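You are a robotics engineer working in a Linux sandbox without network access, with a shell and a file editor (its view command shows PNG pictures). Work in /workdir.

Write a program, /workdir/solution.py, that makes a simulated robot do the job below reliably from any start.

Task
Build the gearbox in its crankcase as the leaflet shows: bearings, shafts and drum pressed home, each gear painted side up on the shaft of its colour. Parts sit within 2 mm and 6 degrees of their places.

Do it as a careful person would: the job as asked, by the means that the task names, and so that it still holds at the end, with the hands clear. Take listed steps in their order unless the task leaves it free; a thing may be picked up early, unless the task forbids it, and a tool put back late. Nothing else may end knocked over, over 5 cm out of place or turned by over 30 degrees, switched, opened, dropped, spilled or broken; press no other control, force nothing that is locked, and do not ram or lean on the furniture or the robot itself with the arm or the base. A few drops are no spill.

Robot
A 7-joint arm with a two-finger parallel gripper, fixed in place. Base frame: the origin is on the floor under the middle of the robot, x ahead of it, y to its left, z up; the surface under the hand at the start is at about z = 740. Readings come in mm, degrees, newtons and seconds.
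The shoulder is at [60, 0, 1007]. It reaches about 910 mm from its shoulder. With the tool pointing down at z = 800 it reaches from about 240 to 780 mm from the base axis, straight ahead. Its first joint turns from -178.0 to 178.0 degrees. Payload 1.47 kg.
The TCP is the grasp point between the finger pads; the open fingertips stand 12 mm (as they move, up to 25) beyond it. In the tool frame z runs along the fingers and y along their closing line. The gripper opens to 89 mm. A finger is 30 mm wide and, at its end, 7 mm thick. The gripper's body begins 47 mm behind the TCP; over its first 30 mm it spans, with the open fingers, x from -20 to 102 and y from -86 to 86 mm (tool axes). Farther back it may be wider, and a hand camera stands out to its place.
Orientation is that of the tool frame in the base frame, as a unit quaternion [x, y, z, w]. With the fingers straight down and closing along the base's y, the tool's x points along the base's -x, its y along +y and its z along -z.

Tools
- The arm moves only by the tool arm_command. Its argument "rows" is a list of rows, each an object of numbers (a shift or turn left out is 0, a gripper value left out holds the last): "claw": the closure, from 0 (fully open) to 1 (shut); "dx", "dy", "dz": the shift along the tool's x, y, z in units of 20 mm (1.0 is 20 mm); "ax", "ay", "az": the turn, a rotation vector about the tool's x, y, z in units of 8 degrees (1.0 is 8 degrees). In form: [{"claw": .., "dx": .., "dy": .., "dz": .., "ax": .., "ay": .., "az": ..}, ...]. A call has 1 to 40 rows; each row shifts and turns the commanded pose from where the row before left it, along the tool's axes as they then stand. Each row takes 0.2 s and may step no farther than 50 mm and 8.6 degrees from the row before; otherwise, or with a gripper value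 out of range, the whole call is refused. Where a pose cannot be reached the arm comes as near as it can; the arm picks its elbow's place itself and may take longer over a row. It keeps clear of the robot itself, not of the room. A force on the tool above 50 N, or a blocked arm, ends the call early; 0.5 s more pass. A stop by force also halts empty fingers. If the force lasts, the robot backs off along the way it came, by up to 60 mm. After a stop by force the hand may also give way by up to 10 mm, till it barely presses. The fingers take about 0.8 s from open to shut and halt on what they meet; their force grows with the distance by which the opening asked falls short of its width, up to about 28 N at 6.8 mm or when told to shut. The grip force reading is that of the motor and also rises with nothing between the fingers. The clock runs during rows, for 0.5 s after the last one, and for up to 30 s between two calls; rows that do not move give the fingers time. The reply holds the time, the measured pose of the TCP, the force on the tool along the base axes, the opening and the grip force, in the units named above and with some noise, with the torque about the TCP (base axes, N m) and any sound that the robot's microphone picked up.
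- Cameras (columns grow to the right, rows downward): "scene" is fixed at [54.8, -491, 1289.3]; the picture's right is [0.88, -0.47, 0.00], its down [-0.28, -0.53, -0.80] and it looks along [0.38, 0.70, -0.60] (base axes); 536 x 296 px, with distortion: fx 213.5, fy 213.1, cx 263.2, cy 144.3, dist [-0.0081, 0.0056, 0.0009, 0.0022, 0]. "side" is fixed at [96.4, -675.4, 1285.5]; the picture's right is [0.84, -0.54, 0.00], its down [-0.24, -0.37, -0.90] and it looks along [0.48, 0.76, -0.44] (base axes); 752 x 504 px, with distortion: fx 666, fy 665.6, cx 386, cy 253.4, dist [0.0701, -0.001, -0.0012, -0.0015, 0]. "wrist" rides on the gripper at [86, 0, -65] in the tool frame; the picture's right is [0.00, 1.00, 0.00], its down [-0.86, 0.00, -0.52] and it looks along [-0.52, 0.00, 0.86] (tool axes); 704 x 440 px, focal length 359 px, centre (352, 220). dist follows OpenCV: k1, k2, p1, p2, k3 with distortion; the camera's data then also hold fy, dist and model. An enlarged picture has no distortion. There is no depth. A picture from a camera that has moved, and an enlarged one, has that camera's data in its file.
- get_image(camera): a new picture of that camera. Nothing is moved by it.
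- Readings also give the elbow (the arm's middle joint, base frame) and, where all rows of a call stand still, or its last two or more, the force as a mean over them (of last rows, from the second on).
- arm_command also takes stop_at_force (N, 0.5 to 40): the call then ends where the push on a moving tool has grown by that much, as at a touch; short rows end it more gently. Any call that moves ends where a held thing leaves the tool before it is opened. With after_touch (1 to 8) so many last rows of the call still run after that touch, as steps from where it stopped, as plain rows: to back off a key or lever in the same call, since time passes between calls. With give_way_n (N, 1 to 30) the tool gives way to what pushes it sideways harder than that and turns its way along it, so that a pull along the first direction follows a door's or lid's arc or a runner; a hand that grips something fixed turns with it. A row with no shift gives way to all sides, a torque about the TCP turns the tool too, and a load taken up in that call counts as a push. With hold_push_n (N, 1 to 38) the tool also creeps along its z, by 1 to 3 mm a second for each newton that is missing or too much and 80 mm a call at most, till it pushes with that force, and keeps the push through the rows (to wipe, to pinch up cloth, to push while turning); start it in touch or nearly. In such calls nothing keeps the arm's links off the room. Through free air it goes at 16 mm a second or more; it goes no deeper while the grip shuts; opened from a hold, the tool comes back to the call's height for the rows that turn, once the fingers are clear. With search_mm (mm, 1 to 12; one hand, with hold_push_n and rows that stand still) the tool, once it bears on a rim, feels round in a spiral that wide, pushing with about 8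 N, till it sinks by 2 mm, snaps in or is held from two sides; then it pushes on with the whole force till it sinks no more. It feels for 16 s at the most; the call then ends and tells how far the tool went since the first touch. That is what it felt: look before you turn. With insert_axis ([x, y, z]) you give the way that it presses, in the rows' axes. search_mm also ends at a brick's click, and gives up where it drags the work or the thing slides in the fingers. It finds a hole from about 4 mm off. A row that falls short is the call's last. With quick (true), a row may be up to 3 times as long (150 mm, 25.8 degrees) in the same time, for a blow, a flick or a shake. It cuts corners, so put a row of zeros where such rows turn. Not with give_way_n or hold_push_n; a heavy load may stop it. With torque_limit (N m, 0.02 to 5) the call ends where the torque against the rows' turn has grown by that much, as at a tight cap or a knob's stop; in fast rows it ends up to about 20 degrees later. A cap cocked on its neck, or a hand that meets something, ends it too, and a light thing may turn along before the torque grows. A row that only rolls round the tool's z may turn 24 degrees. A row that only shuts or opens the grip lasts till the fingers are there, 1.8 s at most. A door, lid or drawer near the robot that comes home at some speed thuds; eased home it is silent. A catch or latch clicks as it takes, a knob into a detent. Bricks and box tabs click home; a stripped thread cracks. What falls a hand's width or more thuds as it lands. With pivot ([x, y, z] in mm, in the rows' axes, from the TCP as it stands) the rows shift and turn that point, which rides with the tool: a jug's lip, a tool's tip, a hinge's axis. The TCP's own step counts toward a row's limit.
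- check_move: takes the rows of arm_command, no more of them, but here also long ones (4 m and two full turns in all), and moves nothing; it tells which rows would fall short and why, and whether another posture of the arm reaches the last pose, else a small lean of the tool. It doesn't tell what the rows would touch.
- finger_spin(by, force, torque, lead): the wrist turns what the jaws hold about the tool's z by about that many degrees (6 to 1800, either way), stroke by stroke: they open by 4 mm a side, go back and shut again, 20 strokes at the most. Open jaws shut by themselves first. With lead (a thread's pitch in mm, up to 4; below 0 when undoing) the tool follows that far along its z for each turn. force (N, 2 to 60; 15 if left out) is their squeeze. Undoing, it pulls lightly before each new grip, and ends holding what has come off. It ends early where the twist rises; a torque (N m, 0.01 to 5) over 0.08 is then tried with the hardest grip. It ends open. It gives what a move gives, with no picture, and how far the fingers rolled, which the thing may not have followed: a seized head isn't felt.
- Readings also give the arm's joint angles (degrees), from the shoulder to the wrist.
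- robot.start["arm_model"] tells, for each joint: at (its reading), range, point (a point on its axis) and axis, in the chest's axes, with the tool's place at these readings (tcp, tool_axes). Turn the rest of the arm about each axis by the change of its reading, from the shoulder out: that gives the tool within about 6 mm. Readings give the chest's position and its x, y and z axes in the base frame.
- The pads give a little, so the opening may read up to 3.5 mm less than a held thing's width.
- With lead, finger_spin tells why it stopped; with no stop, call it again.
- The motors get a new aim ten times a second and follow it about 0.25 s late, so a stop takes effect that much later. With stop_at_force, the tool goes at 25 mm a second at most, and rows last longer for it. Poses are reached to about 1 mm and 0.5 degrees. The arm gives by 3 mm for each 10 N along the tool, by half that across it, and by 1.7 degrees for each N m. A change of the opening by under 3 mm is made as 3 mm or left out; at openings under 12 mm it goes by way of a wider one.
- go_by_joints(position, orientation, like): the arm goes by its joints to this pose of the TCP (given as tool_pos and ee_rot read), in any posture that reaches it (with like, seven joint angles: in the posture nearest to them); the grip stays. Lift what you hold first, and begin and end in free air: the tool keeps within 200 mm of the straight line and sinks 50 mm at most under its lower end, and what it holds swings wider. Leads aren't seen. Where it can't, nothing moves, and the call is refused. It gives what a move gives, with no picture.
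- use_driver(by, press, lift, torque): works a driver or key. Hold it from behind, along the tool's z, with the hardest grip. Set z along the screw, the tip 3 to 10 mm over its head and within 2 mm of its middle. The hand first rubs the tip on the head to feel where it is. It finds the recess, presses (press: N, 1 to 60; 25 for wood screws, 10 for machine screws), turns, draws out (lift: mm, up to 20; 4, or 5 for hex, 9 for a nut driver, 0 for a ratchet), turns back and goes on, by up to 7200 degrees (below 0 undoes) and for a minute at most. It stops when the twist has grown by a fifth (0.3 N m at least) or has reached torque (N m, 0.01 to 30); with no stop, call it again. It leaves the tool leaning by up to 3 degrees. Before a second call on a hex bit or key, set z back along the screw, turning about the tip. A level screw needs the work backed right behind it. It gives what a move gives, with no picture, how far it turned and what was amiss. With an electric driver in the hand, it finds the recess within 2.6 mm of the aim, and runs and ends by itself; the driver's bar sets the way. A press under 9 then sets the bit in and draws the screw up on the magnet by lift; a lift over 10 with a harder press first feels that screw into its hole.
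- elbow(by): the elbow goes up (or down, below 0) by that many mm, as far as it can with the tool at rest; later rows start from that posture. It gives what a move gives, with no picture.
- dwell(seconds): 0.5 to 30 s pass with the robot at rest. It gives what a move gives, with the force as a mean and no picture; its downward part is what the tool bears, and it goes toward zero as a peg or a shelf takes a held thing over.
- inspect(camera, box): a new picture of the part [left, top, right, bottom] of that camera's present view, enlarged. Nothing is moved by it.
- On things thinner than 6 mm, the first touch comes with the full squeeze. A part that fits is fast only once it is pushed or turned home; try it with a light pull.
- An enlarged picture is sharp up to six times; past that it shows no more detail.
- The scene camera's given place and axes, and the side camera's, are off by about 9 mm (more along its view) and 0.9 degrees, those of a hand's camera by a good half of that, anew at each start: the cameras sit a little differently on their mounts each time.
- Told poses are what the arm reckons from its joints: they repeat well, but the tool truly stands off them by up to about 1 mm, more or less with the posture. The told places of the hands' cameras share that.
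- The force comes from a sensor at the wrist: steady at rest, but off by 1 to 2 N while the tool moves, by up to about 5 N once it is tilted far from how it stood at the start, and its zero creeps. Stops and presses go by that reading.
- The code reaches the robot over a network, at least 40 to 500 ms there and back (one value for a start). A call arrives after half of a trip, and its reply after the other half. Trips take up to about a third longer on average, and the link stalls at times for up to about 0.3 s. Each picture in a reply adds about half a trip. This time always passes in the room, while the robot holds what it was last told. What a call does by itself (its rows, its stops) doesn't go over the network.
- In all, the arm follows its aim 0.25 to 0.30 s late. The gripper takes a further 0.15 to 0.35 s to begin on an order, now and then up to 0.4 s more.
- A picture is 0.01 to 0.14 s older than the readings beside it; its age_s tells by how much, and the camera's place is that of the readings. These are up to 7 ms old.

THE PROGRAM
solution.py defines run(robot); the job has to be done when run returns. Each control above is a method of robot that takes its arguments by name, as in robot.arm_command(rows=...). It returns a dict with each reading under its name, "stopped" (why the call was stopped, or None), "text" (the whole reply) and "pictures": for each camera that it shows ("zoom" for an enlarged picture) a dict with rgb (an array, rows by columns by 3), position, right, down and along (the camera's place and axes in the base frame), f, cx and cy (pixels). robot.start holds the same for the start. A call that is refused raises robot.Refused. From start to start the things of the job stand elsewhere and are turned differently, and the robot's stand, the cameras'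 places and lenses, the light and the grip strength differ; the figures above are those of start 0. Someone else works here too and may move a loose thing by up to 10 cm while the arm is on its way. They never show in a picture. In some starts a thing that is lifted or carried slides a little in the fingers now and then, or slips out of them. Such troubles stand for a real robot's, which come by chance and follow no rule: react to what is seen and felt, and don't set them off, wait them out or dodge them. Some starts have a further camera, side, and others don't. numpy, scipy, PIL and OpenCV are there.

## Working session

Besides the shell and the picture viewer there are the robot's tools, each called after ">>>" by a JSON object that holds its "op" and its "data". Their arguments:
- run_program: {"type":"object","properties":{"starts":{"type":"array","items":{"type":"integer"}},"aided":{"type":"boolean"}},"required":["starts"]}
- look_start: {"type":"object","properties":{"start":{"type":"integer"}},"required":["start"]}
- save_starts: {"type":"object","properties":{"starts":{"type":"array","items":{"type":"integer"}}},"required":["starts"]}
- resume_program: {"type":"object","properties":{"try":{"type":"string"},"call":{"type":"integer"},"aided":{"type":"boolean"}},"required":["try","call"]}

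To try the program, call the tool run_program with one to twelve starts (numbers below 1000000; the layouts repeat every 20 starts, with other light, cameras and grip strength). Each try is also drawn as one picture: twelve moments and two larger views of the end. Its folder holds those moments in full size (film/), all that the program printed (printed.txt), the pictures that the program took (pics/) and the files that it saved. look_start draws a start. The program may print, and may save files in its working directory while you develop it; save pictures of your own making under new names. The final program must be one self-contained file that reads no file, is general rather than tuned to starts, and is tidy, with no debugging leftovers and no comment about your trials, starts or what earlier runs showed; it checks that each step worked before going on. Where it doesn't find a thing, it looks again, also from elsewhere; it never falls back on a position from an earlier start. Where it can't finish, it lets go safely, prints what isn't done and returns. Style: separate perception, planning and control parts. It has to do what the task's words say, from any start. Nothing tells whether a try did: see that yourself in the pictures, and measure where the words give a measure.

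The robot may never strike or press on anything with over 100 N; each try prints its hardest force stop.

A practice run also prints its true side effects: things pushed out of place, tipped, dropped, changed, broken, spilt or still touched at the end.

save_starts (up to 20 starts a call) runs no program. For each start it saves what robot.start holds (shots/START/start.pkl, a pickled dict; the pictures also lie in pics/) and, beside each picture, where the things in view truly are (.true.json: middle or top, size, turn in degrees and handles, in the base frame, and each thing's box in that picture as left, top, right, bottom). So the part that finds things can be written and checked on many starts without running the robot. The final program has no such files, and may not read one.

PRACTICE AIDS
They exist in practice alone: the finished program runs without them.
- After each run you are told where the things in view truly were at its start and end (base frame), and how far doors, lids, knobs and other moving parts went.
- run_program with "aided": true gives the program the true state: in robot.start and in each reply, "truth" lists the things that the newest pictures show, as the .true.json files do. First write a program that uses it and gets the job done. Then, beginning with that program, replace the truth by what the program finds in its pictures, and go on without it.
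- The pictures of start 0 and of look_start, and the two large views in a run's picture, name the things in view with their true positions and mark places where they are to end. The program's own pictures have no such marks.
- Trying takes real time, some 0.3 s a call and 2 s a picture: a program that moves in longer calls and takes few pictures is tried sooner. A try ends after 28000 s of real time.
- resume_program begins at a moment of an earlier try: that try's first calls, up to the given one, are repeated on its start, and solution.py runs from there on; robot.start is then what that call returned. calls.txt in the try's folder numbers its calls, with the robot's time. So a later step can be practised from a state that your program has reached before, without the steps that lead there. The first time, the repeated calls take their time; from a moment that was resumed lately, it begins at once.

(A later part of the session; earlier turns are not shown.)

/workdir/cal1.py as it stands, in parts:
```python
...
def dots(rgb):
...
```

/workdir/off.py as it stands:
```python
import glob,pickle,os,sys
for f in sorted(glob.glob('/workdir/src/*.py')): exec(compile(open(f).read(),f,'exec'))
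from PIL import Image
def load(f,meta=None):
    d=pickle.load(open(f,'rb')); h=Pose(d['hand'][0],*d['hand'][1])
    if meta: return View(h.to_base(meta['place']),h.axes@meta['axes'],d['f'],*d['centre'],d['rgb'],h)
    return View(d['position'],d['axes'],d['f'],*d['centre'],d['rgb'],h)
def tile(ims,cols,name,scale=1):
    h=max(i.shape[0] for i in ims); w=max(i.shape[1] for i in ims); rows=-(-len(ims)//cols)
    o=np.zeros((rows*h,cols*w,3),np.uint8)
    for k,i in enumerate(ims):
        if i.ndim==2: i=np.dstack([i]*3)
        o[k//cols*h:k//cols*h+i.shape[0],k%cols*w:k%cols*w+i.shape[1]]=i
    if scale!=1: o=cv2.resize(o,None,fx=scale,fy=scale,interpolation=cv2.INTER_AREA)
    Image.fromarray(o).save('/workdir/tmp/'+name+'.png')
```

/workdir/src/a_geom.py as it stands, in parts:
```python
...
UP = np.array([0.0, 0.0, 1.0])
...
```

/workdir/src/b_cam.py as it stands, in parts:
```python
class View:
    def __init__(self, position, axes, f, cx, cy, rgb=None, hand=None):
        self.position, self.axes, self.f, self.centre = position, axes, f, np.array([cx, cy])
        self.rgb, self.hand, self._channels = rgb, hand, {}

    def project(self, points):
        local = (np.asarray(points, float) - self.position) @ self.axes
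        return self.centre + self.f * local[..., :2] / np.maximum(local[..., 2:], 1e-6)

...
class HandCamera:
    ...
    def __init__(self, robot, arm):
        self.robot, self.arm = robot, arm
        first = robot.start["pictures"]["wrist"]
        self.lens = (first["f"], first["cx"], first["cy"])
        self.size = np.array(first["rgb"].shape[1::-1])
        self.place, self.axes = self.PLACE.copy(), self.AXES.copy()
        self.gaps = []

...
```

View /workdir/tmp/a.png

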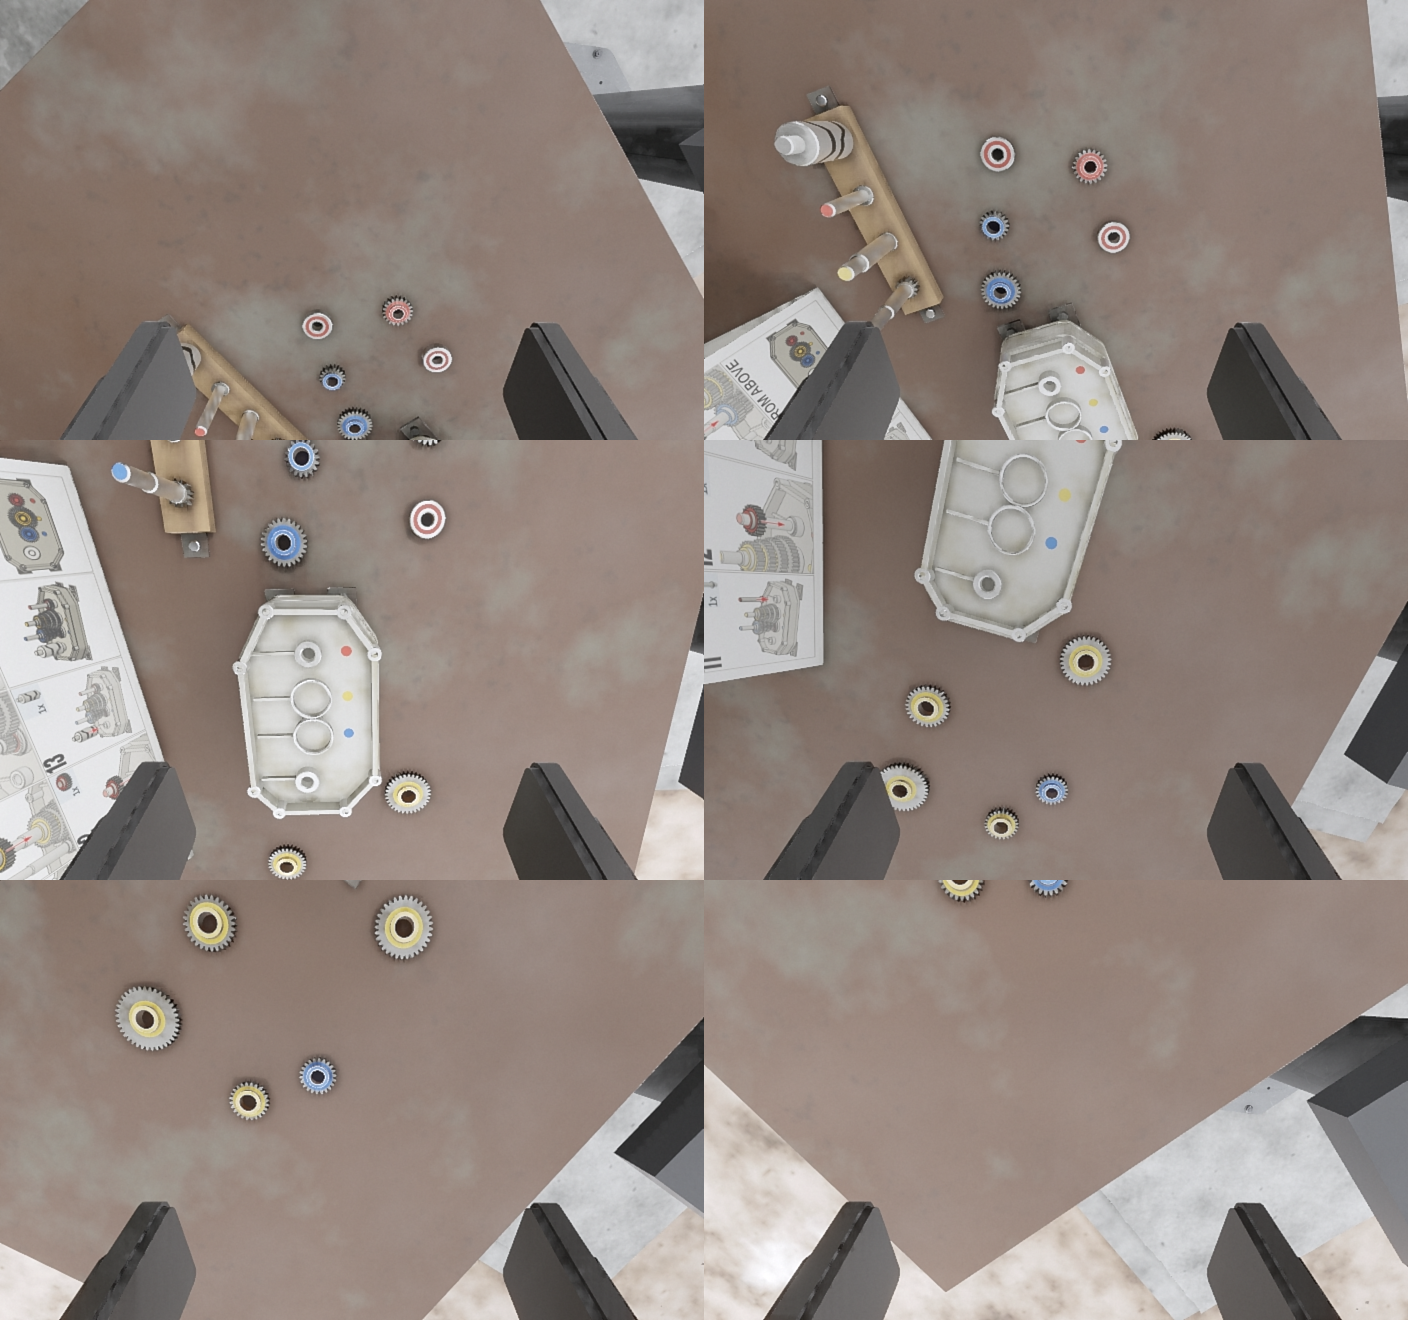

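```bash
cd /workdir && python3 - <<'E'
exec(open('/workdir/off.py').read())
def warp(v,o,e1,e2,r1,r2,step):
    a=np.arange(*r1,step); b=np.arange(*r2,step)
    p=(v.project(o+a[:,None,None]*e1+b[None,:,None]*e2)-.5).astype(np.float32)
    return cv2.remap(v.rgb.astype(np.float32),p[...,0],p[...,1],cv2.INTER_LINEAR,borderValue=(np.nan,)*3)
A={6.5:[],9.5:[],12:[],-45:[]}
for d in sorted(glob.glob('runs/008_start*')):
    m=pickle.load(open(d+'/meta.pkl','rb')); P=m['P']; ey=P['blue']-P['red']; ey[2]=0; ey/=np.linalg.norm(ey); ex=np.cross(ey,UP)
    for f in sorted(glob.glob(d+'/v*_cal.pkl')):
        v=load(f,m)
        for h in (6.5,9.5): A[h].append(warp(v,P['yellow']+h*UP,ex,ey,(0,70),(-65,105),.125))
    for f in sorted(glob.glob(d+'/v*_survey.pkl'))[2:3]:
        v=load(f,m)
        for h in (12,-45): A[h].append(warp(v,P['yellow']+h*UP,ex,ey,(-60,120),(-130,160),.4))
import warnings; warnings.simplefilter('ignore')
M={h:np.nan_to_num(np.nanmean(A[h],0)) for h in A}
pickle.dump(M,open('tmp/case.pkl','wb'))
st=lambda x:np.clip((x-120)*2,0,255).astype(np.uint8)
from PIL import ImageDraw
ims=[]
for h in (12,-45):
    im=Image.fromarray(M[h].astype(np.uint8)); dr=ImageDraw.Draw(im)
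    for x in range(-60,120,20): dr.line([(0,(x+60)/.4),(8,(x+60)/.4)],fill='cyan'); dr.text((10,(x+60)/.4-5),str(x),fill='cyan')
    for y in range(-120,160,20): dr.line([((y+130)/.4,0),((y+130)/.4,8)],fill='cyan'); dr.text(((y+130)/.4-8,10),str(y),fill='cyan')
    ims.append(np.array(im))
top=np.hstack(ims); a=st(M[9.5]); o=np.zeros((top.shape[0]+a.shape[0],top.shape[1],3),np.uint8); o[:top.shape[0]]=top; o[top.shape[0]:,:a.shape[1]]=a
Image.fromarray(o).save('tmp/a.png')
# centres by radial symmetry
from scipy.optimize import minimize
from scipy.ndimage import map_coordinates
for name,h,c,rr in [('yellow',6.5,(32.4,0),(14.5,19.5)),('blue',6.5,(32.4,37.4),(14.5,19.5)),('red',9.5,(32.4,-42.7),(5,13)),('drum',9.5,(40.5,84),(5,13))]:
    g=M[h].mean(2); th=np.linspace(0,2*np.pi,180,endpoint=False); r=np.arange(*rr,.1)
    def S(c): return map_coordinates(g,[(c[0]+np.outer(r,np.cos(th)))/.125,(c[1]+65+np.outer(r,np.sin(th)))/.125],order=1)
    o=minimize(lambda c:-np.sum(np.diff(S(c).mean(1))**2),c,method='Nelder-Mead'); p=np.diff(S(o.x).mean(1))
    print(name,o.x.round(2),'rise',r[p.argmax()].round(1),'fall',r[p.argmin()].round(1))
E
```

```text
yellow [32.68  0.26] rise 16.8 fall 18.4
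blue [32.79 37.57] rise 16.0 fall 18.5
red [ 32.7  -42.45] rise 6.3 fall 11.2
drum [48.16 80.32] rise 11.1 fall 5.1
```

View /workdir/tmp/a.png

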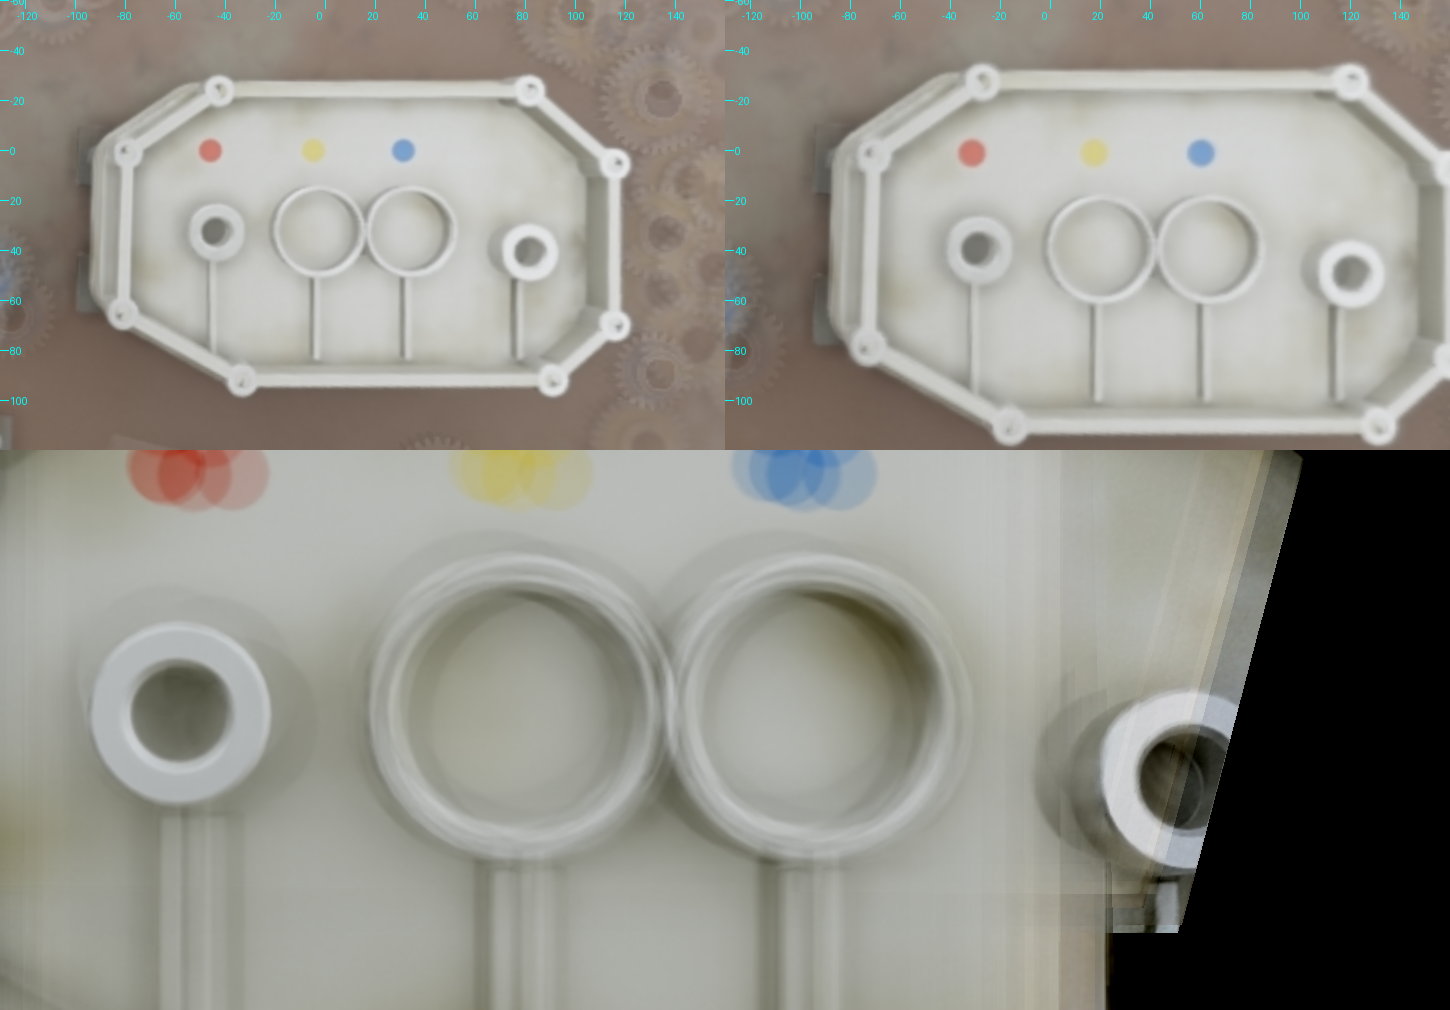

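```bash
cd /workdir
python3 - <<'E'
exec(open('/workdir/off.py').read())
ims=[]
for s in (22,25,28,33,35):
    d='runs/008_start%d'%s; m=pickle.load(open(d+'/meta.pkl','rb'))
    V=[load(f,m) for f in sorted(glob.glob(d+'/v*_survey.pkl'))]
    for t in m['truth']:
        if 'gear' not in t['name']: continue
    for t in sorted([t for t in m['truth'] if 'gear' in t['name']],key=lambda t:t['name']):
        c=np.array([*t['centre'][:2],t['foot_top_z'][1]])
        v=min(V,key=lambda v:np.linalg.norm((v.project(c)-[352,170])*[.3,1]))
        a=np.arange(-35,35,.5); p=(v.project(c+a[:,None,None]*[1,0,0]+a[None,:,None]*[0,1,0])-.5).astype(np.float32)
        ims.append(cv2.remap(v.rgb,p[...,0],p[...,1],cv2.INTER_CUBIC))
tile(ims,10,'a')
ims=[]
for s in (22,25,28,33,35,38):
    d='runs/008_start%d'%s; m=pickle.load(open(d+'/meta.pkl','rb'))
    V=[load(f,m) for f in sorted(glob.glob(d+'/v*_survey.pkl'))]
    X,Y=np.mgrid[330:950:2.5,-520:640:2.5]; G=np.dstack([X,Y,0*X+740]); best=np.full(X.shape,1e9); o=np.zeros(X.shape+(3,),np.uint8)
    for v in V:
        p=v.project(G); c=np.abs(p[...,1]-170)+1e9*((p[...,0]<0)|(p[...,0]>703)|(p[...,1]<0)|(p[...,1]>310)); p=(p-.5).astype(np.float32)
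        w=cv2.remap(v.rgb,p[...,0],p[...,1],cv2.INTER_LINEAR); k=c<best; o[k]=w[k]; best[k]=c[k]
    ims.append(o)
tile(ims,3,'b')
E
```

```text
(no output)
```

View /workdir/tmp/a.png

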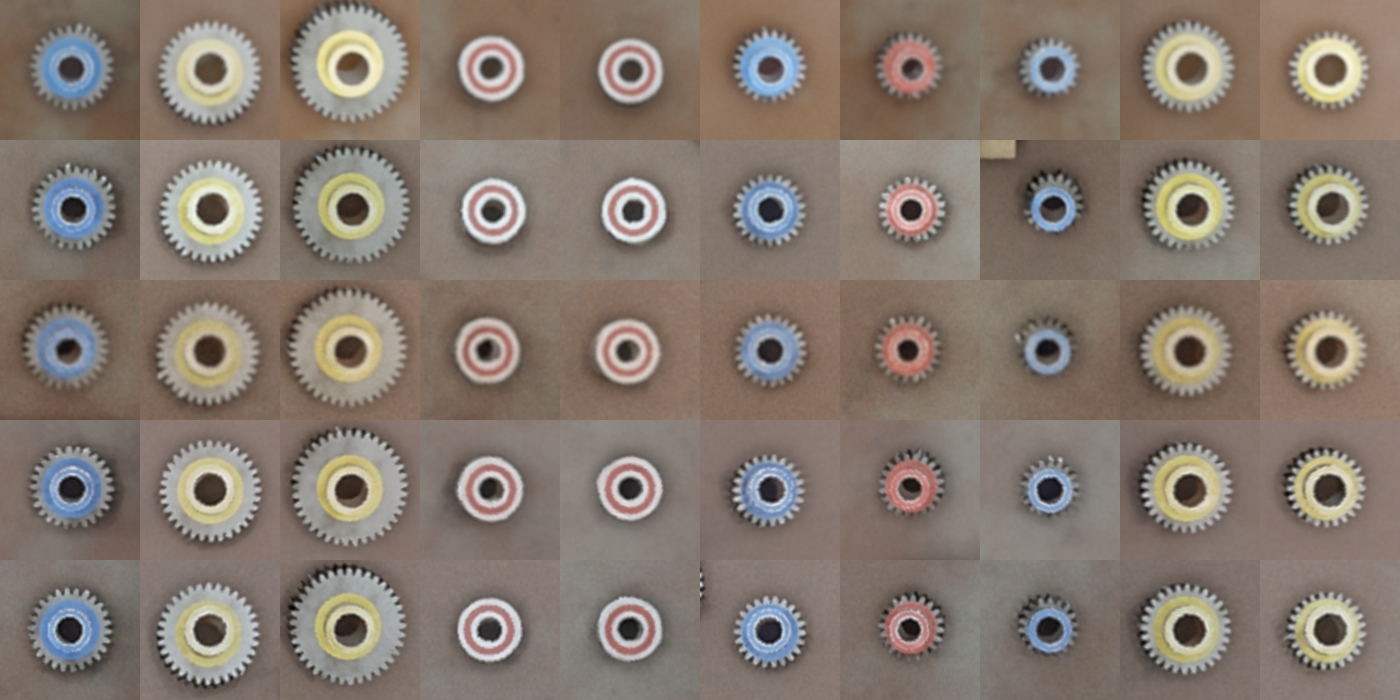

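View /workdir/tmp/b.png

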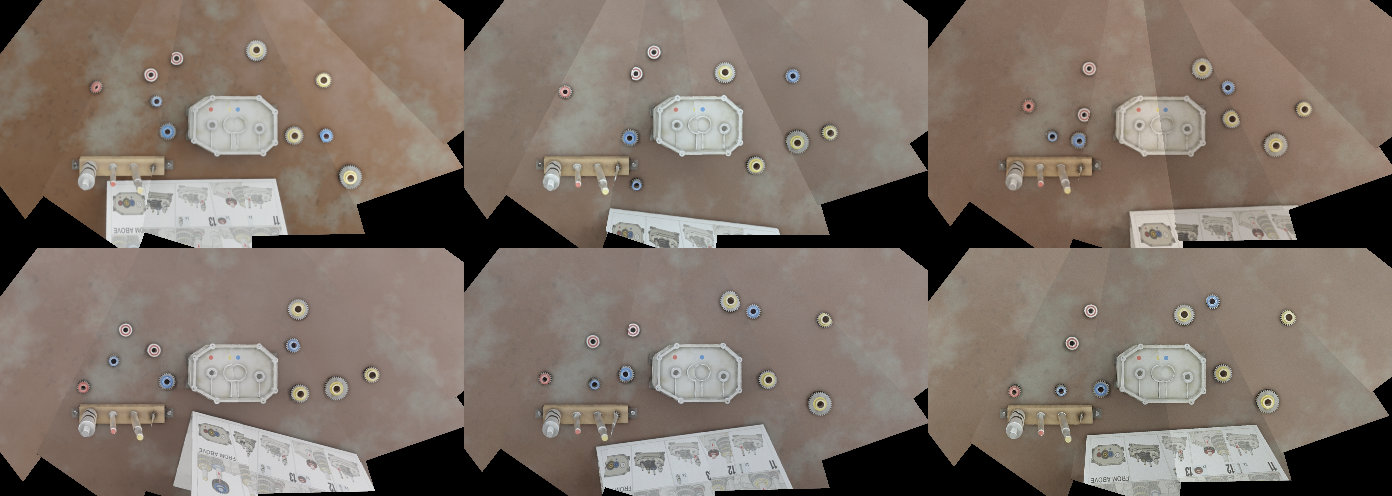

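```bash
cd /workdir && ls runs/007_start0/*.pkl | grep -i 'foot\|whole\|hand_main\|drum' | tr '\n' ' '; python3 - <<'E'
exec(open('/workdir/off.py').read())
ims=[]
for s in (22,25,28):
    ims.append(load(glob.glob('runs/008_start%d/v*_drum.pkl'%s)[0]).rgb)
for k in ('whole_main','whole_counter','whole_drum','foot_main','foot_spindle','foot_drum'):
    ims.append(load(glob.glob('runs/007_start0/v*_%s.pkl'%k)[0]).rgb)
print([i.shape for i in ims])
tile([cv2.resize(i,(528,330),interpolation=cv2.INTER_AREA) for i in ims],3,'a')
E
```

```text
runs/007_start0/v015_hand_main.pkl runs/007_start0/v016_foot_main.pkl runs/007_start0/v017_whole_main.pkl runs/007_start0/v021_foot_counter.pkl runs/007_start0/v022_whole_counter.pkl runs/007_start0/v054_foot_spindle.pkl runs/007_start0/v055_whole_spindle.pkl runs/007_start0/v061_pre_drum.pkl runs/007_start0/v062_foot_drum.pkl runs/007_start0/v063_whole_drum.pkl [(440, 704, 3), (440, 704, 3), (440, 704, 3), (440, 704, 3), (440, 704, 3), (440, 704, 3), (440, 704, 3), (440, 704, 3), (440, 704, 3)]
```

View /workdir/tmp/a.png

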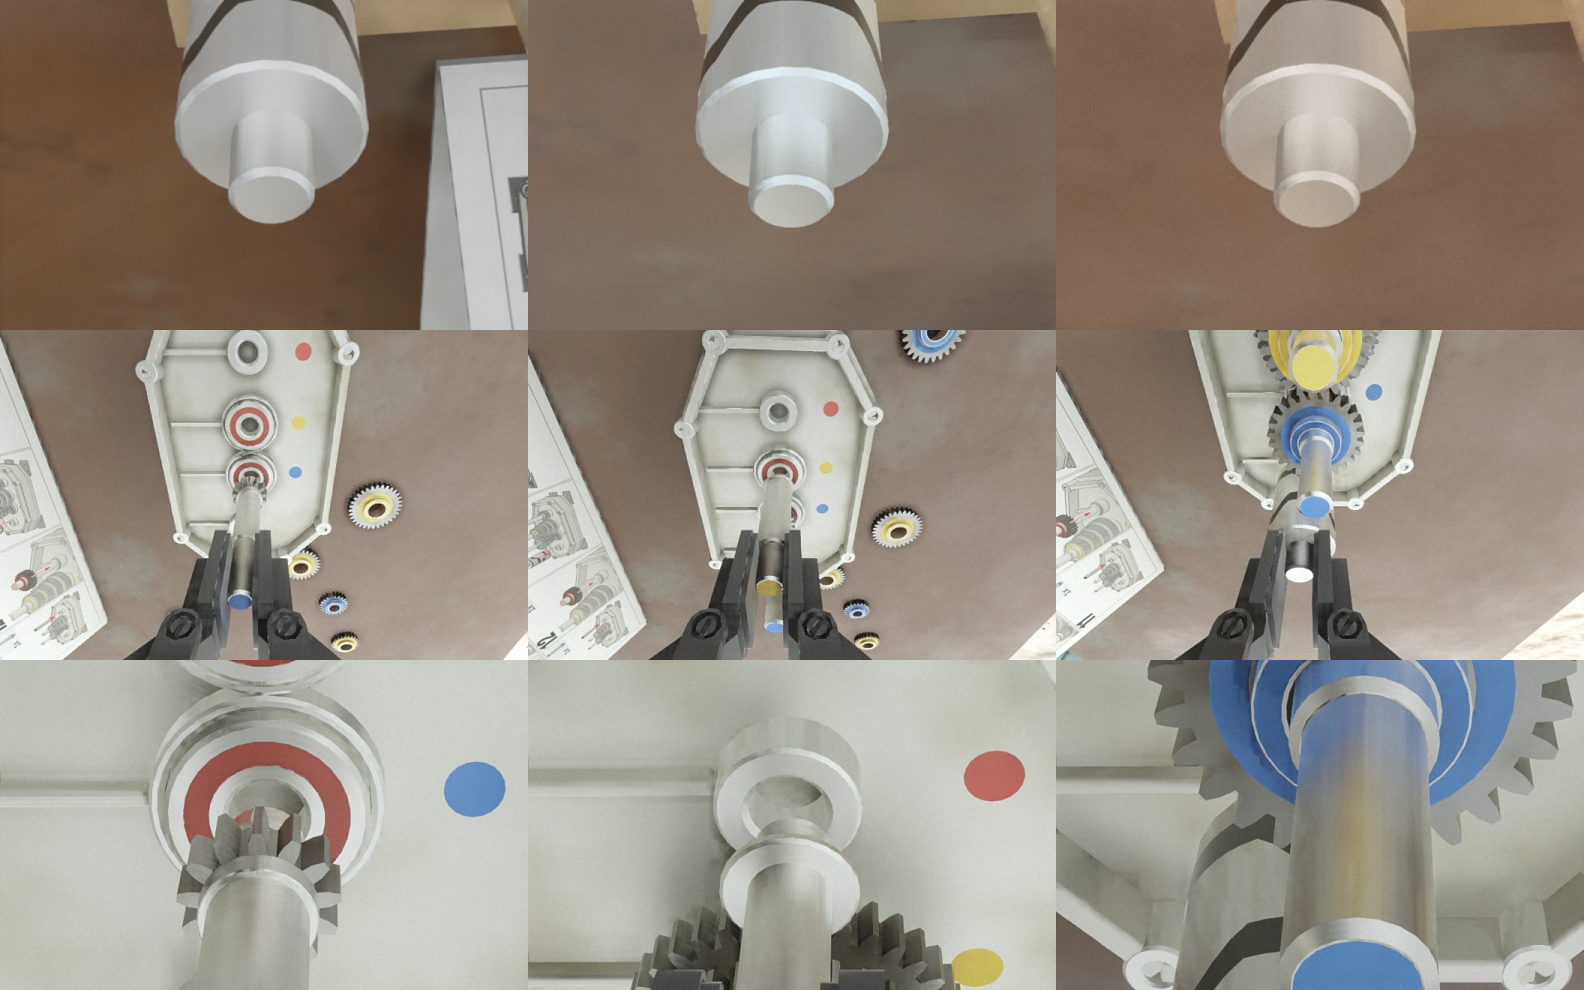

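```bash
cd /workdir && mkdir -p old && cp -r src old/src_v0 && rm src/*.py && cat > src/a_model.py <<'E'
"""Builds the gearbox in its crankcase, in the order of the leaflet.

The file has five parts: the model of the gearbox, geometry, perception (what the
wrist camera shows), planning (grasps and paths that stay clear) and control.
Lengths are in mm, angles in degrees and forces in newtons, in the base frame
unless said otherwise.
"""
import itertools
import math
from dataclasses import dataclass, replace

import cv2
import numpy as np
from scipy.optimize import least_squares
from scipy.spatial.transform import Rotation


# ======================================================================================
# Model: the parts, the crankcase and the leaflet's steps
# ======================================================================================

@dataclass(frozen=True)
class Mark:
    """A painted ring, or a disc where inner is 0."""
    colour: str
    inner: float
    outer: float


@dataclass(frozen=True)
class Part:
    """A round part that stands upright and has its mark on top."""
    name: str
    shape: str          # "bearing", "gear" or "shaft"
    mark: Mark
    height: float
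    width: float        # where the fingers take it
    girth: float        # at its widest
    teeth: int = 0
    neck: float = 0.0   # how far down a shaft the fingertips go


@dataclass(frozen=True)
class Step:
    """A part, its seat, and the height of its underside over the case's floor."""
    part: Part
    seat: str
    rise: float


GEAR_MODULE = 1.5
GEAR_FACE = 9.0
HUBS = {"yellow": Mark("yellow", 9.25, 11.7), "blue": Mark("blue", 7.7, 10.25), "red": Mark("red", 6.72, 9.22)}


def gear(colour, teeth):
    width = GEAR_MODULE * (teeth + 2)
    return Part(f"{colour} gear with {teeth} teeth", "gear", HUBS[colour], 12.0, width, width, teeth)


BEARING = Part("bearing", "bearing", Mark("red", 9.02, 12.65), 10.0, 32.0, 32.0)
MAINSHAFT = Part("mainshaft", "shaft", Mark("blue", 0, 4.65), 97.3, 12.0, 19.0, neck=28.0)
COUNTERSHAFT = Part("countershaft", "shaft", Mark("yellow", 0, 5.3), 85.5, 13.0, 20.0, neck=20.0)
SPINDLE = Part("kick-start spindle", "shaft", Mark("red", 0, 4.75), 67.7, 12.0, 20.0, neck=25.0)
DRUM = Part("shift drum", "shaft", Mark("grey", 0, 6.0), 75.5, 14.0, 34.0, neck=12.0)

STEPS = [
    Step(BEARING, "blue", 0.0), Step(BEARING, "yellow", 0.0),
    Step(MAINSHAFT, "blue", 0.3), Step(COUNTERSHAFT, "yellow", 0.3),
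    Step(gear("yellow", 35), "yellow", 12.0), Step(gear("yellow", 30), "yellow", 24.0),
    Step(gear("yellow", 26), "yellow", 36.0), Step(gear("yellow", 22), "yellow", 48.0),
    Step(gear("blue", 16), "blue", 24.0), Step(gear("blue", 20), "blue", 36.0), Step(gear("blue", 24), "blue", 48.0),
    Step(SPINDLE, "red", 0.3), Step(gear("red", 18), "red", 12.0),
    Step(DRUM, "drum", 0.3),
]
FLAT_PARTS = list(dict.fromkeys(step.part for step in STEPS if step.part.shape != "shaft"))

TABLE_HEIGHT = 740.0

# The case, in a frame on its floor at the yellow dot, with y along the row of dots.
CASE_FLOOR = 45.0
CASE_WALL = 12.0
CASE_OUTLINE = [(-31, -46), (-31, 86), (1, 123), (74, 123), (99, 95), (99, -38), (70, -88), (-3, -86)]
CASE_DOTS = {"red": -42.7, "yellow": 0.0, "blue": 37.4}
DOT_RADIUS = 4.6
SEATS = {"red": (32.7, -42.5), "yellow": (32.7, 0.2), "blue": (32.7, 37.6), "drum": (40.7, 84.0)}
SEAT_RIM = 6.5

# The rack, in a frame on the table under the countershaft, with y along the row of shafts.
RACK_FOOT = 4.5
RACK_HEIGHT = 14.5
RACK_OUTLINE = [(-24, -132), (-24, 78), (24, 78), (24, -132)]
RACK_SLOTS = {MAINSHAFT: 50.0, COUNTERSHAFT: 0.0, SPINDLE: -50.0, DRUM: -105.0}

LEAFLET_WIDTH = 420.0
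LEAFLET_HEIGHT = 265.0
LEAFLET_LEAN = 0.5


E
cat > src/b_geom.py <<'E'
# ======================================================================================
# Geometry
# ======================================================================================

UP = np.array([0.0, 0.0, 1.0])
SHOULDER = np.array([60.0, 0.0, 1007.0])
FINGERS_DOWN = np.diag([-1.0, 1.0, -1.0])
FULL_OPENING = 89.0


def tip_reach(opening):
    """How far the fingertips stand beyond the TCP."""
    return float(np.interp(opening, [18, 27, 36, 44, 53, 71, 89], [25.3, 25.1, 24.6, 23.7, 22.6, 18.5, 12.3]))


def turn(rotation_vector):
    return Rotation.from_rotvec(rotation_vector, degrees=True).as_matrix()


def at_height(point, z):
    return np.array([point[0], point[1], z], float)


def apart(first, second):
    """The level distance between two points."""
    return math.hypot(first[0] - second[0], first[1] - second[1])


def azimuth(point):
    return math.degrees(math.atan2(point[1] - SHOULDER[1], point[0] - SHOULDER[0]))


def heading(degrees):
    return np.array([math.cos(math.radians(degrees)), math.sin(math.radians(degrees)), 0.0])


def plane_axes(normal):
    first = np.cross([0.0, 1.0, 0.0] if abs(normal[1]) < 0.9 else [1.0, 0.0, 0.0], normal)
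    first /= np.linalg.norm(first)
    return first, np.cross(normal, first)


def spokes(count, normal=UP):
    """Unit vectors all round a normal."""
    angles = np.linspace(0, 2 * np.pi, count, endpoint=False)[:, None]
    first, second = plane_axes(normal)
    return np.cos(angles) * first + np.sin(angles) * second


@dataclass
class Frame:
    """Where a thing stands on the table, and how it is turned."""
    origin: np.ndarray
    yaw: float

    def point(self, x, y, z=0.0):
        return self.origin + x * heading(self.yaw) + y * heading(self.yaw + 90) + z * UP


class Pose:
    """A pose of the TCP. The yaw counts whole turns; a pitch leans the fingertips away from the camera."""

    def __init__(self, pos, yaw, pitch=0.0, roll=0.0):
        self.pos = np.array(pos, float)
        self.angles = np.array([yaw, pitch, roll], float)
        self.yaw, self.pitch, self.roll = self.angles
        self.axes = Rotation.from_euler("ZYX", [yaw, -pitch, roll], degrees=True).as_matrix() @ FINGERS_DOWN

    @classmethod
    def from_axes(cls, pos, axes, near_yaw):
        yaw, pitch, roll = Rotation.from_matrix(axes @ FINGERS_DOWN).as_euler("ZYX", degrees=True)
        return cls(pos, near_yaw + (yaw - near_yaw + 180) % 360 - 180, -pitch, roll)

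    @classmethod
    def putting(cls, tool_point, base_point, yaw, pitch=0.0, roll=0.0):
        """The pose that puts a point of the tool frame on a point of the base frame."""
        pose = cls(np.zeros(3), yaw, pitch, roll)
        return pose.at(base_point - pose.to_base(tool_point))

    def at(self, pos):
        return Pose(pos, *self.angles)

    def shifted(self, shift):
        return self.at(self.pos + shift)

    def raised(self, height):
        return self.shifted(height * UP)

    def towards(self, other, share):
        return Pose(self.pos + share * (other.pos - self.pos), *(self.angles + share * (other.angles - self.angles)))

    def steps_to(self, other, length, angle):
        """Evenly spaced poses up to the other one, at most so far and so many degrees apart."""
        count = math.ceil(max(np.linalg.norm(other.pos - self.pos) / length,
                              np.abs(other.angles - self.angles).sum() / angle, 1e-6))
        return [self.towards(other, (k + 1) / count) for k in range(count)]

    def to_base(self, point):
        return self.pos + np.asarray(point) @ self.axes.T

    def to_tool(self, point):
        return (np.asarray(point) - self.pos) @ self.axes


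E
cat > src/c_see.py <<'E'
# ======================================================================================
# Perception
# ======================================================================================

CHANNELS = {"red": (1, -2, 1), "yellow": (0, 1, -1), "blue": (-1, 0, 1), "grey": (0.3, 0.4, 0.3)}


class View:
    """A picture with the pose of its camera and of the hand that took it."""

    def __init__(self, hand, mount, lens, rgb=None):
        self.hand, self.lens, self.rgb = hand, lens, rgb
        self.position, self.axes = hand.to_base(mount[0]), hand.axes @ mount[1]
        self.f, self.centre = lens[0], np.array(lens[1:])
        self._channels = {}

    def remounted(self, mount):
        return View(self.hand, mount, self.lens, self.rgb)

    def project(self, points):
        local = (np.asarray(points, float) - self.position) @ self.axes
        return self.centre + self.f * local[..., :2] / np.maximum(local[..., 2:], 1e-3)

    def depth(self, point):
        return float((point - self.position) @ self.axes[:, 2])

    def rays(self, pixels):
        flat = (np.asarray(pixels, float) - self.centre) / self.f
        return np.concatenate([flat, np.ones(flat.shape[:-1] + (1,))], -1) @ self.axes.T

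    def on_plane(self, pixels, origin, normal=UP):
        rays = self.rays(pixels)
        return self.position + rays * (((origin - self.position) @ normal) / (rays @ normal))[..., None]

    def middle(self, z):
        """The point at that height which the picture is centred on."""
        return self.on_plane(np.array(self.rgb.shape[1::-1]) / 2, z * UP)

    def sample(self, colour, points):
        """How much of that colour the picture shows at a grid of points; NaN outside it."""
        if colour not in self._channels:
            plane = self.rgb.astype(np.float32) @ np.float32(CHANNELS[colour])
            self._channels[colour] = cv2.GaussianBlur(plane, (0, 0), 0.8)
        pixels = np.clip(self.project(points) - 0.5, -9, 9999).astype(np.float32)
        return cv2.remap(self._channels[colour], pixels[..., 0], pixels[..., 1], cv2.INTER_LINEAR, borderValue=math.nan)


class HandCamera:
    """The wrist camera, and how it sits on the hand."""
    NOMINAL = (np.array([86.4, 0.0, -65.1]), turn([0, -31.15, 0]) @ turn([0, 0, 90]))

    def __init__(self, robot, arm):
        first = robot.start["pictures"]["wrist"]
        self.robot, self.arm, self.mount = robot, arm, self.NOMINAL
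        self.lens = (first["f"], first["cx"], first["cy"])
        self.size = np.array(first["rgb"].shape[1::-1])
        self._gaps = []

    def _view(self, picture):
        """The hand's pose is read off the camera's told place, less its steady gap to the told TCP."""
        axes = np.stack([picture[key] for key in ("right", "down", "along")], 1)
        axes = Rotation.from_matrix(axes).as_matrix() @ self.NOMINAL[1].T
        pos = picture["position"] - axes @ self.NOMINAL[0]
        self._gaps.append(pos - self.arm.pose.pos)
        hand = Pose.from_axes(pos - np.median(self._gaps, 0), axes, self.arm.pose.yaw)
        return View(hand, self.mount, (picture["f"], picture["cx"], picture["cy"]), picture["rgb"])

    def wide(self):
        return self._view(self.robot.get_image(camera="wrist")["pictures"]["wrist"])

    def zoom(self, point, radius):
        """An enlarged picture that takes in so much round a point."""
        view = View(self.arm.pose, self.mount, self.lens)
        share = np.clip(2 * radius * view.f / max(view.depth(point), 1.0) / self.size[1], 1 / 6, 0.98)
        half = share * self.size / 2
        middle = np.clip(view.project(point), half, self.size - half)
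        box = [int(round(edge)) for edge in (*(middle - half), *(middle + half))]
        return self._view(self.robot.inspect(camera="wrist", box=box)["pictures"]["zoom"])

    def calibrate(self, sightings, guesses, z):
        """Fits the mount to (view, name, pixel) sightings of points at height z. Gives the points and the misfit."""
        names = list(guesses)

        def mount(x):
            return self.NOMINAL[0] + x[:3], turn(x[3:6]) @ self.NOMINAL[1]

        def misses(x):
            points, errors = x[6:].reshape(-1, 3), []
            for view, name, pixel in sightings:
                trial, point = view.remounted(mount(x)), points[names.index(name)]
                errors.extend((trial.project(point) - pixel) * trial.depth(point) / trial.f)
            return np.r_[errors, points[:, 2] - z, x[:3] * 0.01, x[3:6] * 0.1]

        fit = least_squares(misses, np.r_[np.zeros(6), np.ravel(list(guesses.values()))], loss="soft_l1", f_scale=0.3)
        self.mount = mount(fit.x)
        return dict(zip(names, fit.x[6:].reshape(-1, 3))), float(np.sqrt(np.mean(fit.fun[:-6] ** 2)))


@dataclass
class Sighting:
    """The middle of a part's top, and how sure the picture is of it."""
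    part: Part
    top: np.ndarray
    score: float = 1.0


@dataclass
class Fit:
    """A mark fitted to its edges; share is how much of them the picture bears out."""
    centre: np.ndarray
    normal: np.ndarray
    mark: Mark
    share: float


def find_marks(view, mark, centre, reach, normal=UP, least=20.0):
    """Where the view shows a mark on a plane near centre, as (place, contrast), the clearest first."""
    step = float(np.clip(reach / 100, 0.4, 1.0))
    span = np.arange(-int((reach + mark.outer + 3) / step), int((reach + mark.outer + 3) / step) + 1) * step
    first, second = plane_axes(normal)
    grid = centre + span[:, None, None] * first + span[None, :, None] * second
    plane = view.sample(mark.colour, grid)
    size = int((mark.outer + 3) / step)
    radius = np.hypot(*np.mgrid[-size:size + 1, -size:size + 1]) * step
    low, high = (mark.inner - 4, mark.inner - 0.5) if mark.inner else (mark.outer + 0.7, mark.outer + 3)
    paint, bare = (radius >= mark.inner) & (radius <= mark.outer), (radius > low) & (radius < high)
    contrast = cv2.filter2D(np.nan_to_num(plane), -1, paint / paint.sum() - bare / bare.sum())
    contrast[cv2.dilate(np.isnan(plane).astype(np.uint8), (paint | bare).astype(np.uint8)) > 0] = 0
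    contrast, grid = contrast[size:-size, size:-size], grid[size:-size, size:-size]
    peaks = (contrast > least) & (contrast == cv2.dilate(contrast, np.ones((size | 1, size | 1))))
    return sorted(zip(grid[peaks], contrast[peaks]), key=lambda peak: -peak[1])[:40]


def fit_mark(view, mark, centre, normal=UP, free="plane"):
    """Fits a mark's circles to its edges, or gives None.

    free is "plane" (it slides in its plane, and its radii are measured), "place" (its size
    tells its distance) or "pose" (it may be tilted as well).
    """
    radii, signs = (np.array([mark.outer, mark.inner]), (-1, 1)) if mark.inner else (np.array([mark.outer]), (-1,))
    count = 72
    for window in (1.2, 0.8, 0.5):
        first, second = plane_axes(normal)
        offsets, edges = np.arange(-window, window + 0.01, 0.05), []
        for radius, sign in zip(radii, signs):
            points = centre + spokes(count, normal)[:, None] * (radius + offsets)[None, :, None]
            slope = np.nan_to_num(sign * np.gradient(view.sample(mark.colour, points), 0.05, axis=1))
            slope = cv2.GaussianBlur(slope, (9, 1), 2.0)
            best, strength = slope.argmax(1), slope.max(1)
            good = (best > 0) & (best < len(offsets) - 1) & (strength > max(20.0, 0.3 * np.percentile(strength, 80)))
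            edges.append(view.project(points[np.arange(count), best][good]))
        if sum(map(len, edges)) < count / 3:
            return None

        def unpack(x):
            if free == "plane":
                return centre + x[0] * first + x[1] * second, normal, radii + x[2:2 + len(radii)]
            tilted = normal + (x[3] * first + x[4] * second if free == "pose" else 0)
            return centre + x[:3], tilted / np.linalg.norm(tilted), radii

        def misses(x):
            middle, facing, sizes = unpack(x)
            return np.concatenate([np.linalg.norm(view.on_plane(edge, middle, facing) - middle, axis=1) - size
                                   for edge, size in zip(edges, sizes)] + [0.02 * x])

        fit = least_squares(misses, np.zeros(5), loss="cauchy", f_scale=0.1)
        centre, normal, radii = unpack(fit.x)
    share = np.sum(np.abs(fit.fun[:-5]) < 0.2) / (count * len(radii))
    return Fit(centre, normal, Mark(mark.colour, radii[1] if mark.inner else 0, radii[0]), float(share))


def measure_mark(view, mark, near, reach, normal=UP, free="plane"):
    """The best fit of a mark that lies within reach of a point, or None."""
    fits = [fit_mark(view, mark, centre, normal, free) for centre, _ in find_marks(view, mark, near, reach, normal)[:2]]
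    fits = [fit for fit in fits if fit and fit.share > 0.3 and abs(fit.mark.outer - mark.outer) < 0.7]
    return max(fits, key=lambda fit: fit.share, default=None)


def likeness(view, part, top):
    """From 0 to 1, how well the view shows that gear's teeth, or a bearing's seal, round that point."""
    if part.shape == "bearing":
        inner, seal, outer = view.sample("red", top + np.array([7.6, 10.8, 14.3])[:, None, None] * spokes(48))
        return float(np.mean(seal - np.maximum(inner, outer) > 0.4 * max(np.nanmedian(seal - inner), 30.0)))
    rays = spokes(6 * part.teeth)
    shifts = np.array([(x, y, GEAR_FACE - part.height) for x, y in itertools.product(np.arange(-1.5, 1.6, 0.5), repeat=2)])
    rings = [view.sample("grey", top + shifts[:, None] + (GEAR_MODULE * part.teeth / 2 + out) * rays) for out in (-0.4, 0.5)]
    ring = np.nan_to_num(np.diff(np.mean(rings, 0), axis=1, append=np.mean(rings, 0)[:, :1]))
    power = np.abs(np.fft.rfft(ring)) ** 2
    return float(np.max(power[:, part.teeth] / (power.sum(1) + 1e-6)))


def find_flat_parts(view, centre, reach):
    """The gears and bearings that lie near a point of a level surface, painted side up."""
    found = []
    for mark in dict.fromkeys(part.mark for part in FLAT_PARTS):
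        parts = [part for part in FLAT_PARTS if part.mark == mark]
        for top, _ in find_marks(view, mark, centre + parts[0].height * UP, reach):
            best = max((Sighting(part, top, likeness(view, part, top)) for part in parts), key=lambda seen: seen.score)
            if best.score > (0.7 if best.part.shape == "bearing" else 0.25):
                found.append(best)
    return distinct(found)


def distinct(sightings):
    """One sighting for each place: the surest."""
    kept = []
    for seen in sorted(sightings, key=lambda seen: -seen.score):
        if all(apart(seen.top, other.top) > 15 for other in kept):
            kept.append(seen)
    return kept


def find_row(views, row, tolerance):
    """Finds three (mark, height, y) that stand in a row; gives the frame whose y axis is that row, or None."""
    seen = [[peak for view in views for peak in find_marks(view, mark, view.middle(z), 300)] for mark, z, _ in row]
    (first, middle, last), best, frame = (y for _, _, y in row), 0.0, None
    for (start, one), (end, two) in itertools.product(seen[0], seen[2]):
        if abs(apart(start, end) - (last - first)) > tolerance:
            continue
        between = start + (end - start) * (middle - first) / (last - first)
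        for point, three in seen[1]:
            if apart(point, between) < tolerance and min(one, two, three) > best:
                best = min(one, two, three)
                yaw = math.degrees(math.atan2(start[0] - end[0], end[1] - start[1]))
                frame = Frame((point + between) / 2 - middle * heading(yaw + 90), yaw)
    return frame


def find_case(views, floor):
    row = [(Mark(colour, 0, DOT_RADIUS), floor, y) for colour, y in CASE_DOTS.items()]
    return next(filter(None, (find_row([view], row, 4.5) for view in views)), None)


def find_rack(views, table):
    row = [(part.mark, table + RACK_FOOT + part.height, RACK_SLOTS[part]) for part in (SPINDLE, COUNTERSHAFT, MAINSHAFT)]
    frame = find_row(views, row, 3.5)
    return frame and Frame(at_height(frame.origin, table), frame.yaw)


def find_leaflet(views, table):
    """The frame in the middle of the leaflet's foot: the long edge where the table gives way to white."""
    step, best, frame = 3.0, 25.0, None
    depth, side = np.arange(600, 1050, step), np.arange(-700, 700, step)
    for yaw in range(-40, 41, 2):
        grid = table * UP + depth[:, None, None] * heading(yaw) + side[None, :, None] * heading(yaw + 90)
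        pictures = np.array([view.sample("grey", grid) for view in views])
        rises = pictures[:, 2:] - pictures[:, :-2]
        rise = np.nansum(rises, 0) / np.maximum(np.sum(~np.isnan(rises), 0), 1)
        edge = cv2.blur(rise, (int(LEAFLET_WIDTH / step), 1))
        if edge.max() > best:
            row, column = np.unravel_index(edge.argmax(), edge.shape)
            best, frame = edge.max(), Frame(grid[row + 1, column], yaw)
    return frame


E
cat > off.py <<'E'
import glob,pickle,os,sys,time
for f in sorted(glob.glob('/workdir/src/*.py')): exec(compile(open(f).read(),f,'exec'))
from PIL import Image
def load(f,meta=None):
    d=pickle.load(open(f,'rb')); h=Pose(d['hand'][0],*d['hand'][1])
    mount=(meta['place'],meta['axes']) if meta else (h.to_tool(d['position']),h.axes.T@d['axes'])
    rgb=d['rgb'] if d['rgb'].ndim==3 else cv2.imdecode(d['rgb'],1)
    return View(h,mount,(d['f'],*d['centre']),rgb)
def tile(ims,cols,name,scale=1):
    h=max(i.shape[0] for i in ims); w=max(i.shape[1] for i in ims); rows=-(-len(ims)//cols)
    o=np.zeros((rows*h,cols*w,3),np.uint8)
    for k,i in enumerate(ims):
        if i.ndim==2: i=np.dstack([i]*3)
        o[k//cols*h:k//cols*h+i.shape[0],k%cols*w:k%cols*w+i.shape[1]]=i
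    if scale!=1: o=cv2.resize(o,None,fx=scale,fy=scale,interpolation=cv2.INTER_AREA)
    Image.fromarray(o).save('/workdir/tmp/'+name+'.png')
def kind(t):
    n=t['name']
    if 'gear' not in n or t['size'][2]>20: return None
    if 'bearing' in n: return BEARING
    return min([p for p in FLAT_PARTS if p.shape=='gear' and p.mark.colour in n.replace('-',' ').split()],key=lambda p:abs(p.width-t['size'][0]))
E
cat > t1.py <<'E'
exec(open('/workdir/off.py').read())
import warnings; warnings.simplefilter('ignore')
for d in sorted(glob.glob('runs/008_start*')):
    m=pickle.load(open(d+'/meta.pkl','rb')); t0=time.time()
    U=[load(f) for f in sorted(glob.glob(d+'/v*_survey.pkl'))]; V=[v.remounted((m['place'],m['axes'])) for v in U]
    table=m['floor']-45
    c=find_case(U,785); t1=time.time(); r=find_rack(V,table); t2=time.time(); l=find_leaflet(V,table); t3=time.time()
    S=distinct([s for v in V for s in find_flat_parts(v,v.middle(table),330)]); t4=time.time()
    T=[(kind(t),t['centre']) for t in m['truth'] if kind(t)]; ok=[];bad=[]
    for s in S:
        e=min(apart(s.top,c_) for k,c_ in T if k==s.part)
        (ok if e<5 else bad).append((round(e,1),round(s.score,2),s.part.teeth,s.top[:2].round()))
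    lt=[t for t in m['truth'] if t['name']=='leaflet'][0]
    f=lambda F: F and (F.origin[:2].round().tolist(),round(F.yaw,1))
    print(d[-2:],'case',f(c),'rack',f(r),'leaf',f(l),lt['centre'][:2],lt['yaw']+90,'ok',len(ok),max(o[0] for o in ok),min(o[1] for o in ok),'bad',bad,np.diff([t0,t1,t2,t3,t4]).round(1))
E
python3 t1.py
```

```text
21 case ([609.0, 48.0], -0.7) rack ([740.0, -190.0], -0.0) leaf ([815.0, 48.0], 6) [911.0, 53.0] 7.0 ok 10 1.4 0.46 bad [] [0.2 0.6 0.5 1.1]
22 case ([606.0, 45.0], 0.0) rack ([740.0, -190.0], 0.0) leaf ([777.0, -31.0], 0) [872.0, -43.0] 1.0 ok 5 1.4 0.46 bad [(395.5, 0.46, 24, array([667., 293.]))] [0.2 0.6 0.5 1.1]
23 case ([601.0, 43.0], 0.0) rack ([741.0, -191.0], -0.5) leaf ([358.0, 850.0], 18) [984.0, 1.0] 7.0 ok 7 4.2 0.39 bad [(148.5, 0.46, 30, array([710., 257.])), (214.9, 0.46, 26, array([569., 423.])), (526.3, 0.3, 20, array([ 645., -182.]))] [0.2 0.5 0.5 1.1]
24 case ([599.0, 43.0], 0.7) rack ([741.0, -189.0], -0.0) leaf ([802.0, 114.0], -6) [896.0, 98.0] -5.0 ok 10 5.0 0.42 bad [] [0.2 0.5 0.5 1.1]
25 case ([605.0, 46.0], 0.0) rack ([740.0, -189.0], 1.4) leaf ([875.0, 55.0], -6) [968.0, 40.0] -7.0 ok 7 2.0 0.42 bad [(239.4, 0.46, 30, array([740., 207.]))] [0.2 0.5 0.5 1. ]
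26 case ([601.0, 38.0], 0.0) rack ([740.0, -191.0], -1.0) leaf ([898.0, 416.0], -20) [905.0, 154.0] -19.0 ok 8 2.5 0.44 bad [(147.9, 0.47, 30, array([676., 260.]))] [0.2 0.5 0.5 1. ]
27 case ([609.0, 54.0], 0.0) rack ([740.0, -191.0], 0.1) leaf ([793.0, 137.0], 12) [885.0, 157.0] 11.0 ok 10 3.8 0.48 bad [] [0.2 0.5 0.5 1.1]
28 case ([603.0, 33.0], 0.0) rack ([741.0, -191.0], 0.1) leaf ([363.0, 852.0], 18) [942.0, 196.0] 2.0 ok 8 3.7 0.43 bad [(455.8, 0.36, 20, array([ 667., -211.]))] [0.2 0.6 0.5 1.2]
29 case ([603.0, 32.0], 0.0) rack ([741.0, -191.0], -0.4) leaf ([361.0, 851.0], 18) [977.0, 138.0] -1.0 ok 8 3.3 0.47 bad [(349.2, 0.47, 20, array([ 586., -120.])), (206.6, 0.45, 30, array([759., 110.]))] [0.2 0.6 0.5 1.2]
33 case ([603.0, 33.0], -0.7) rack ([740.0, -190.0], -0.4) leaf ([361.0, 851.0], 18) [881.0, 139.0] -15.0 ok 7 2.8 0.45 bad [(448.2, 0.48, 20, array([ 610., -238.]))] [0.2 0.6 0.5 1.1]
35 case ([600.0, 50.0], 0.0) rack ([741.0, -190.0], -0.2) leaf ([341.0, 835.0], 20) [890.0, 29.0] 8.0 ok 6 1.3 0.44 bad [(213.7, 0.46, 30, array([659., 234.])), (438.3, 0.43, 20, array([ 667., -196.]))] [0.2 0.6 0.5 1.1]
38 case ([608.0, 43.0], 0.0) rack ([741.0, -189.0], 0.2) leaf ([785.0, 90.0], 4) [877.0, 91.0] 3.0 ok 7 2.6 0.38 bad [(438.9, 0.46, 20, array([ 682., -190.]))] [0.2 0.6 0.5 1.1]
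```

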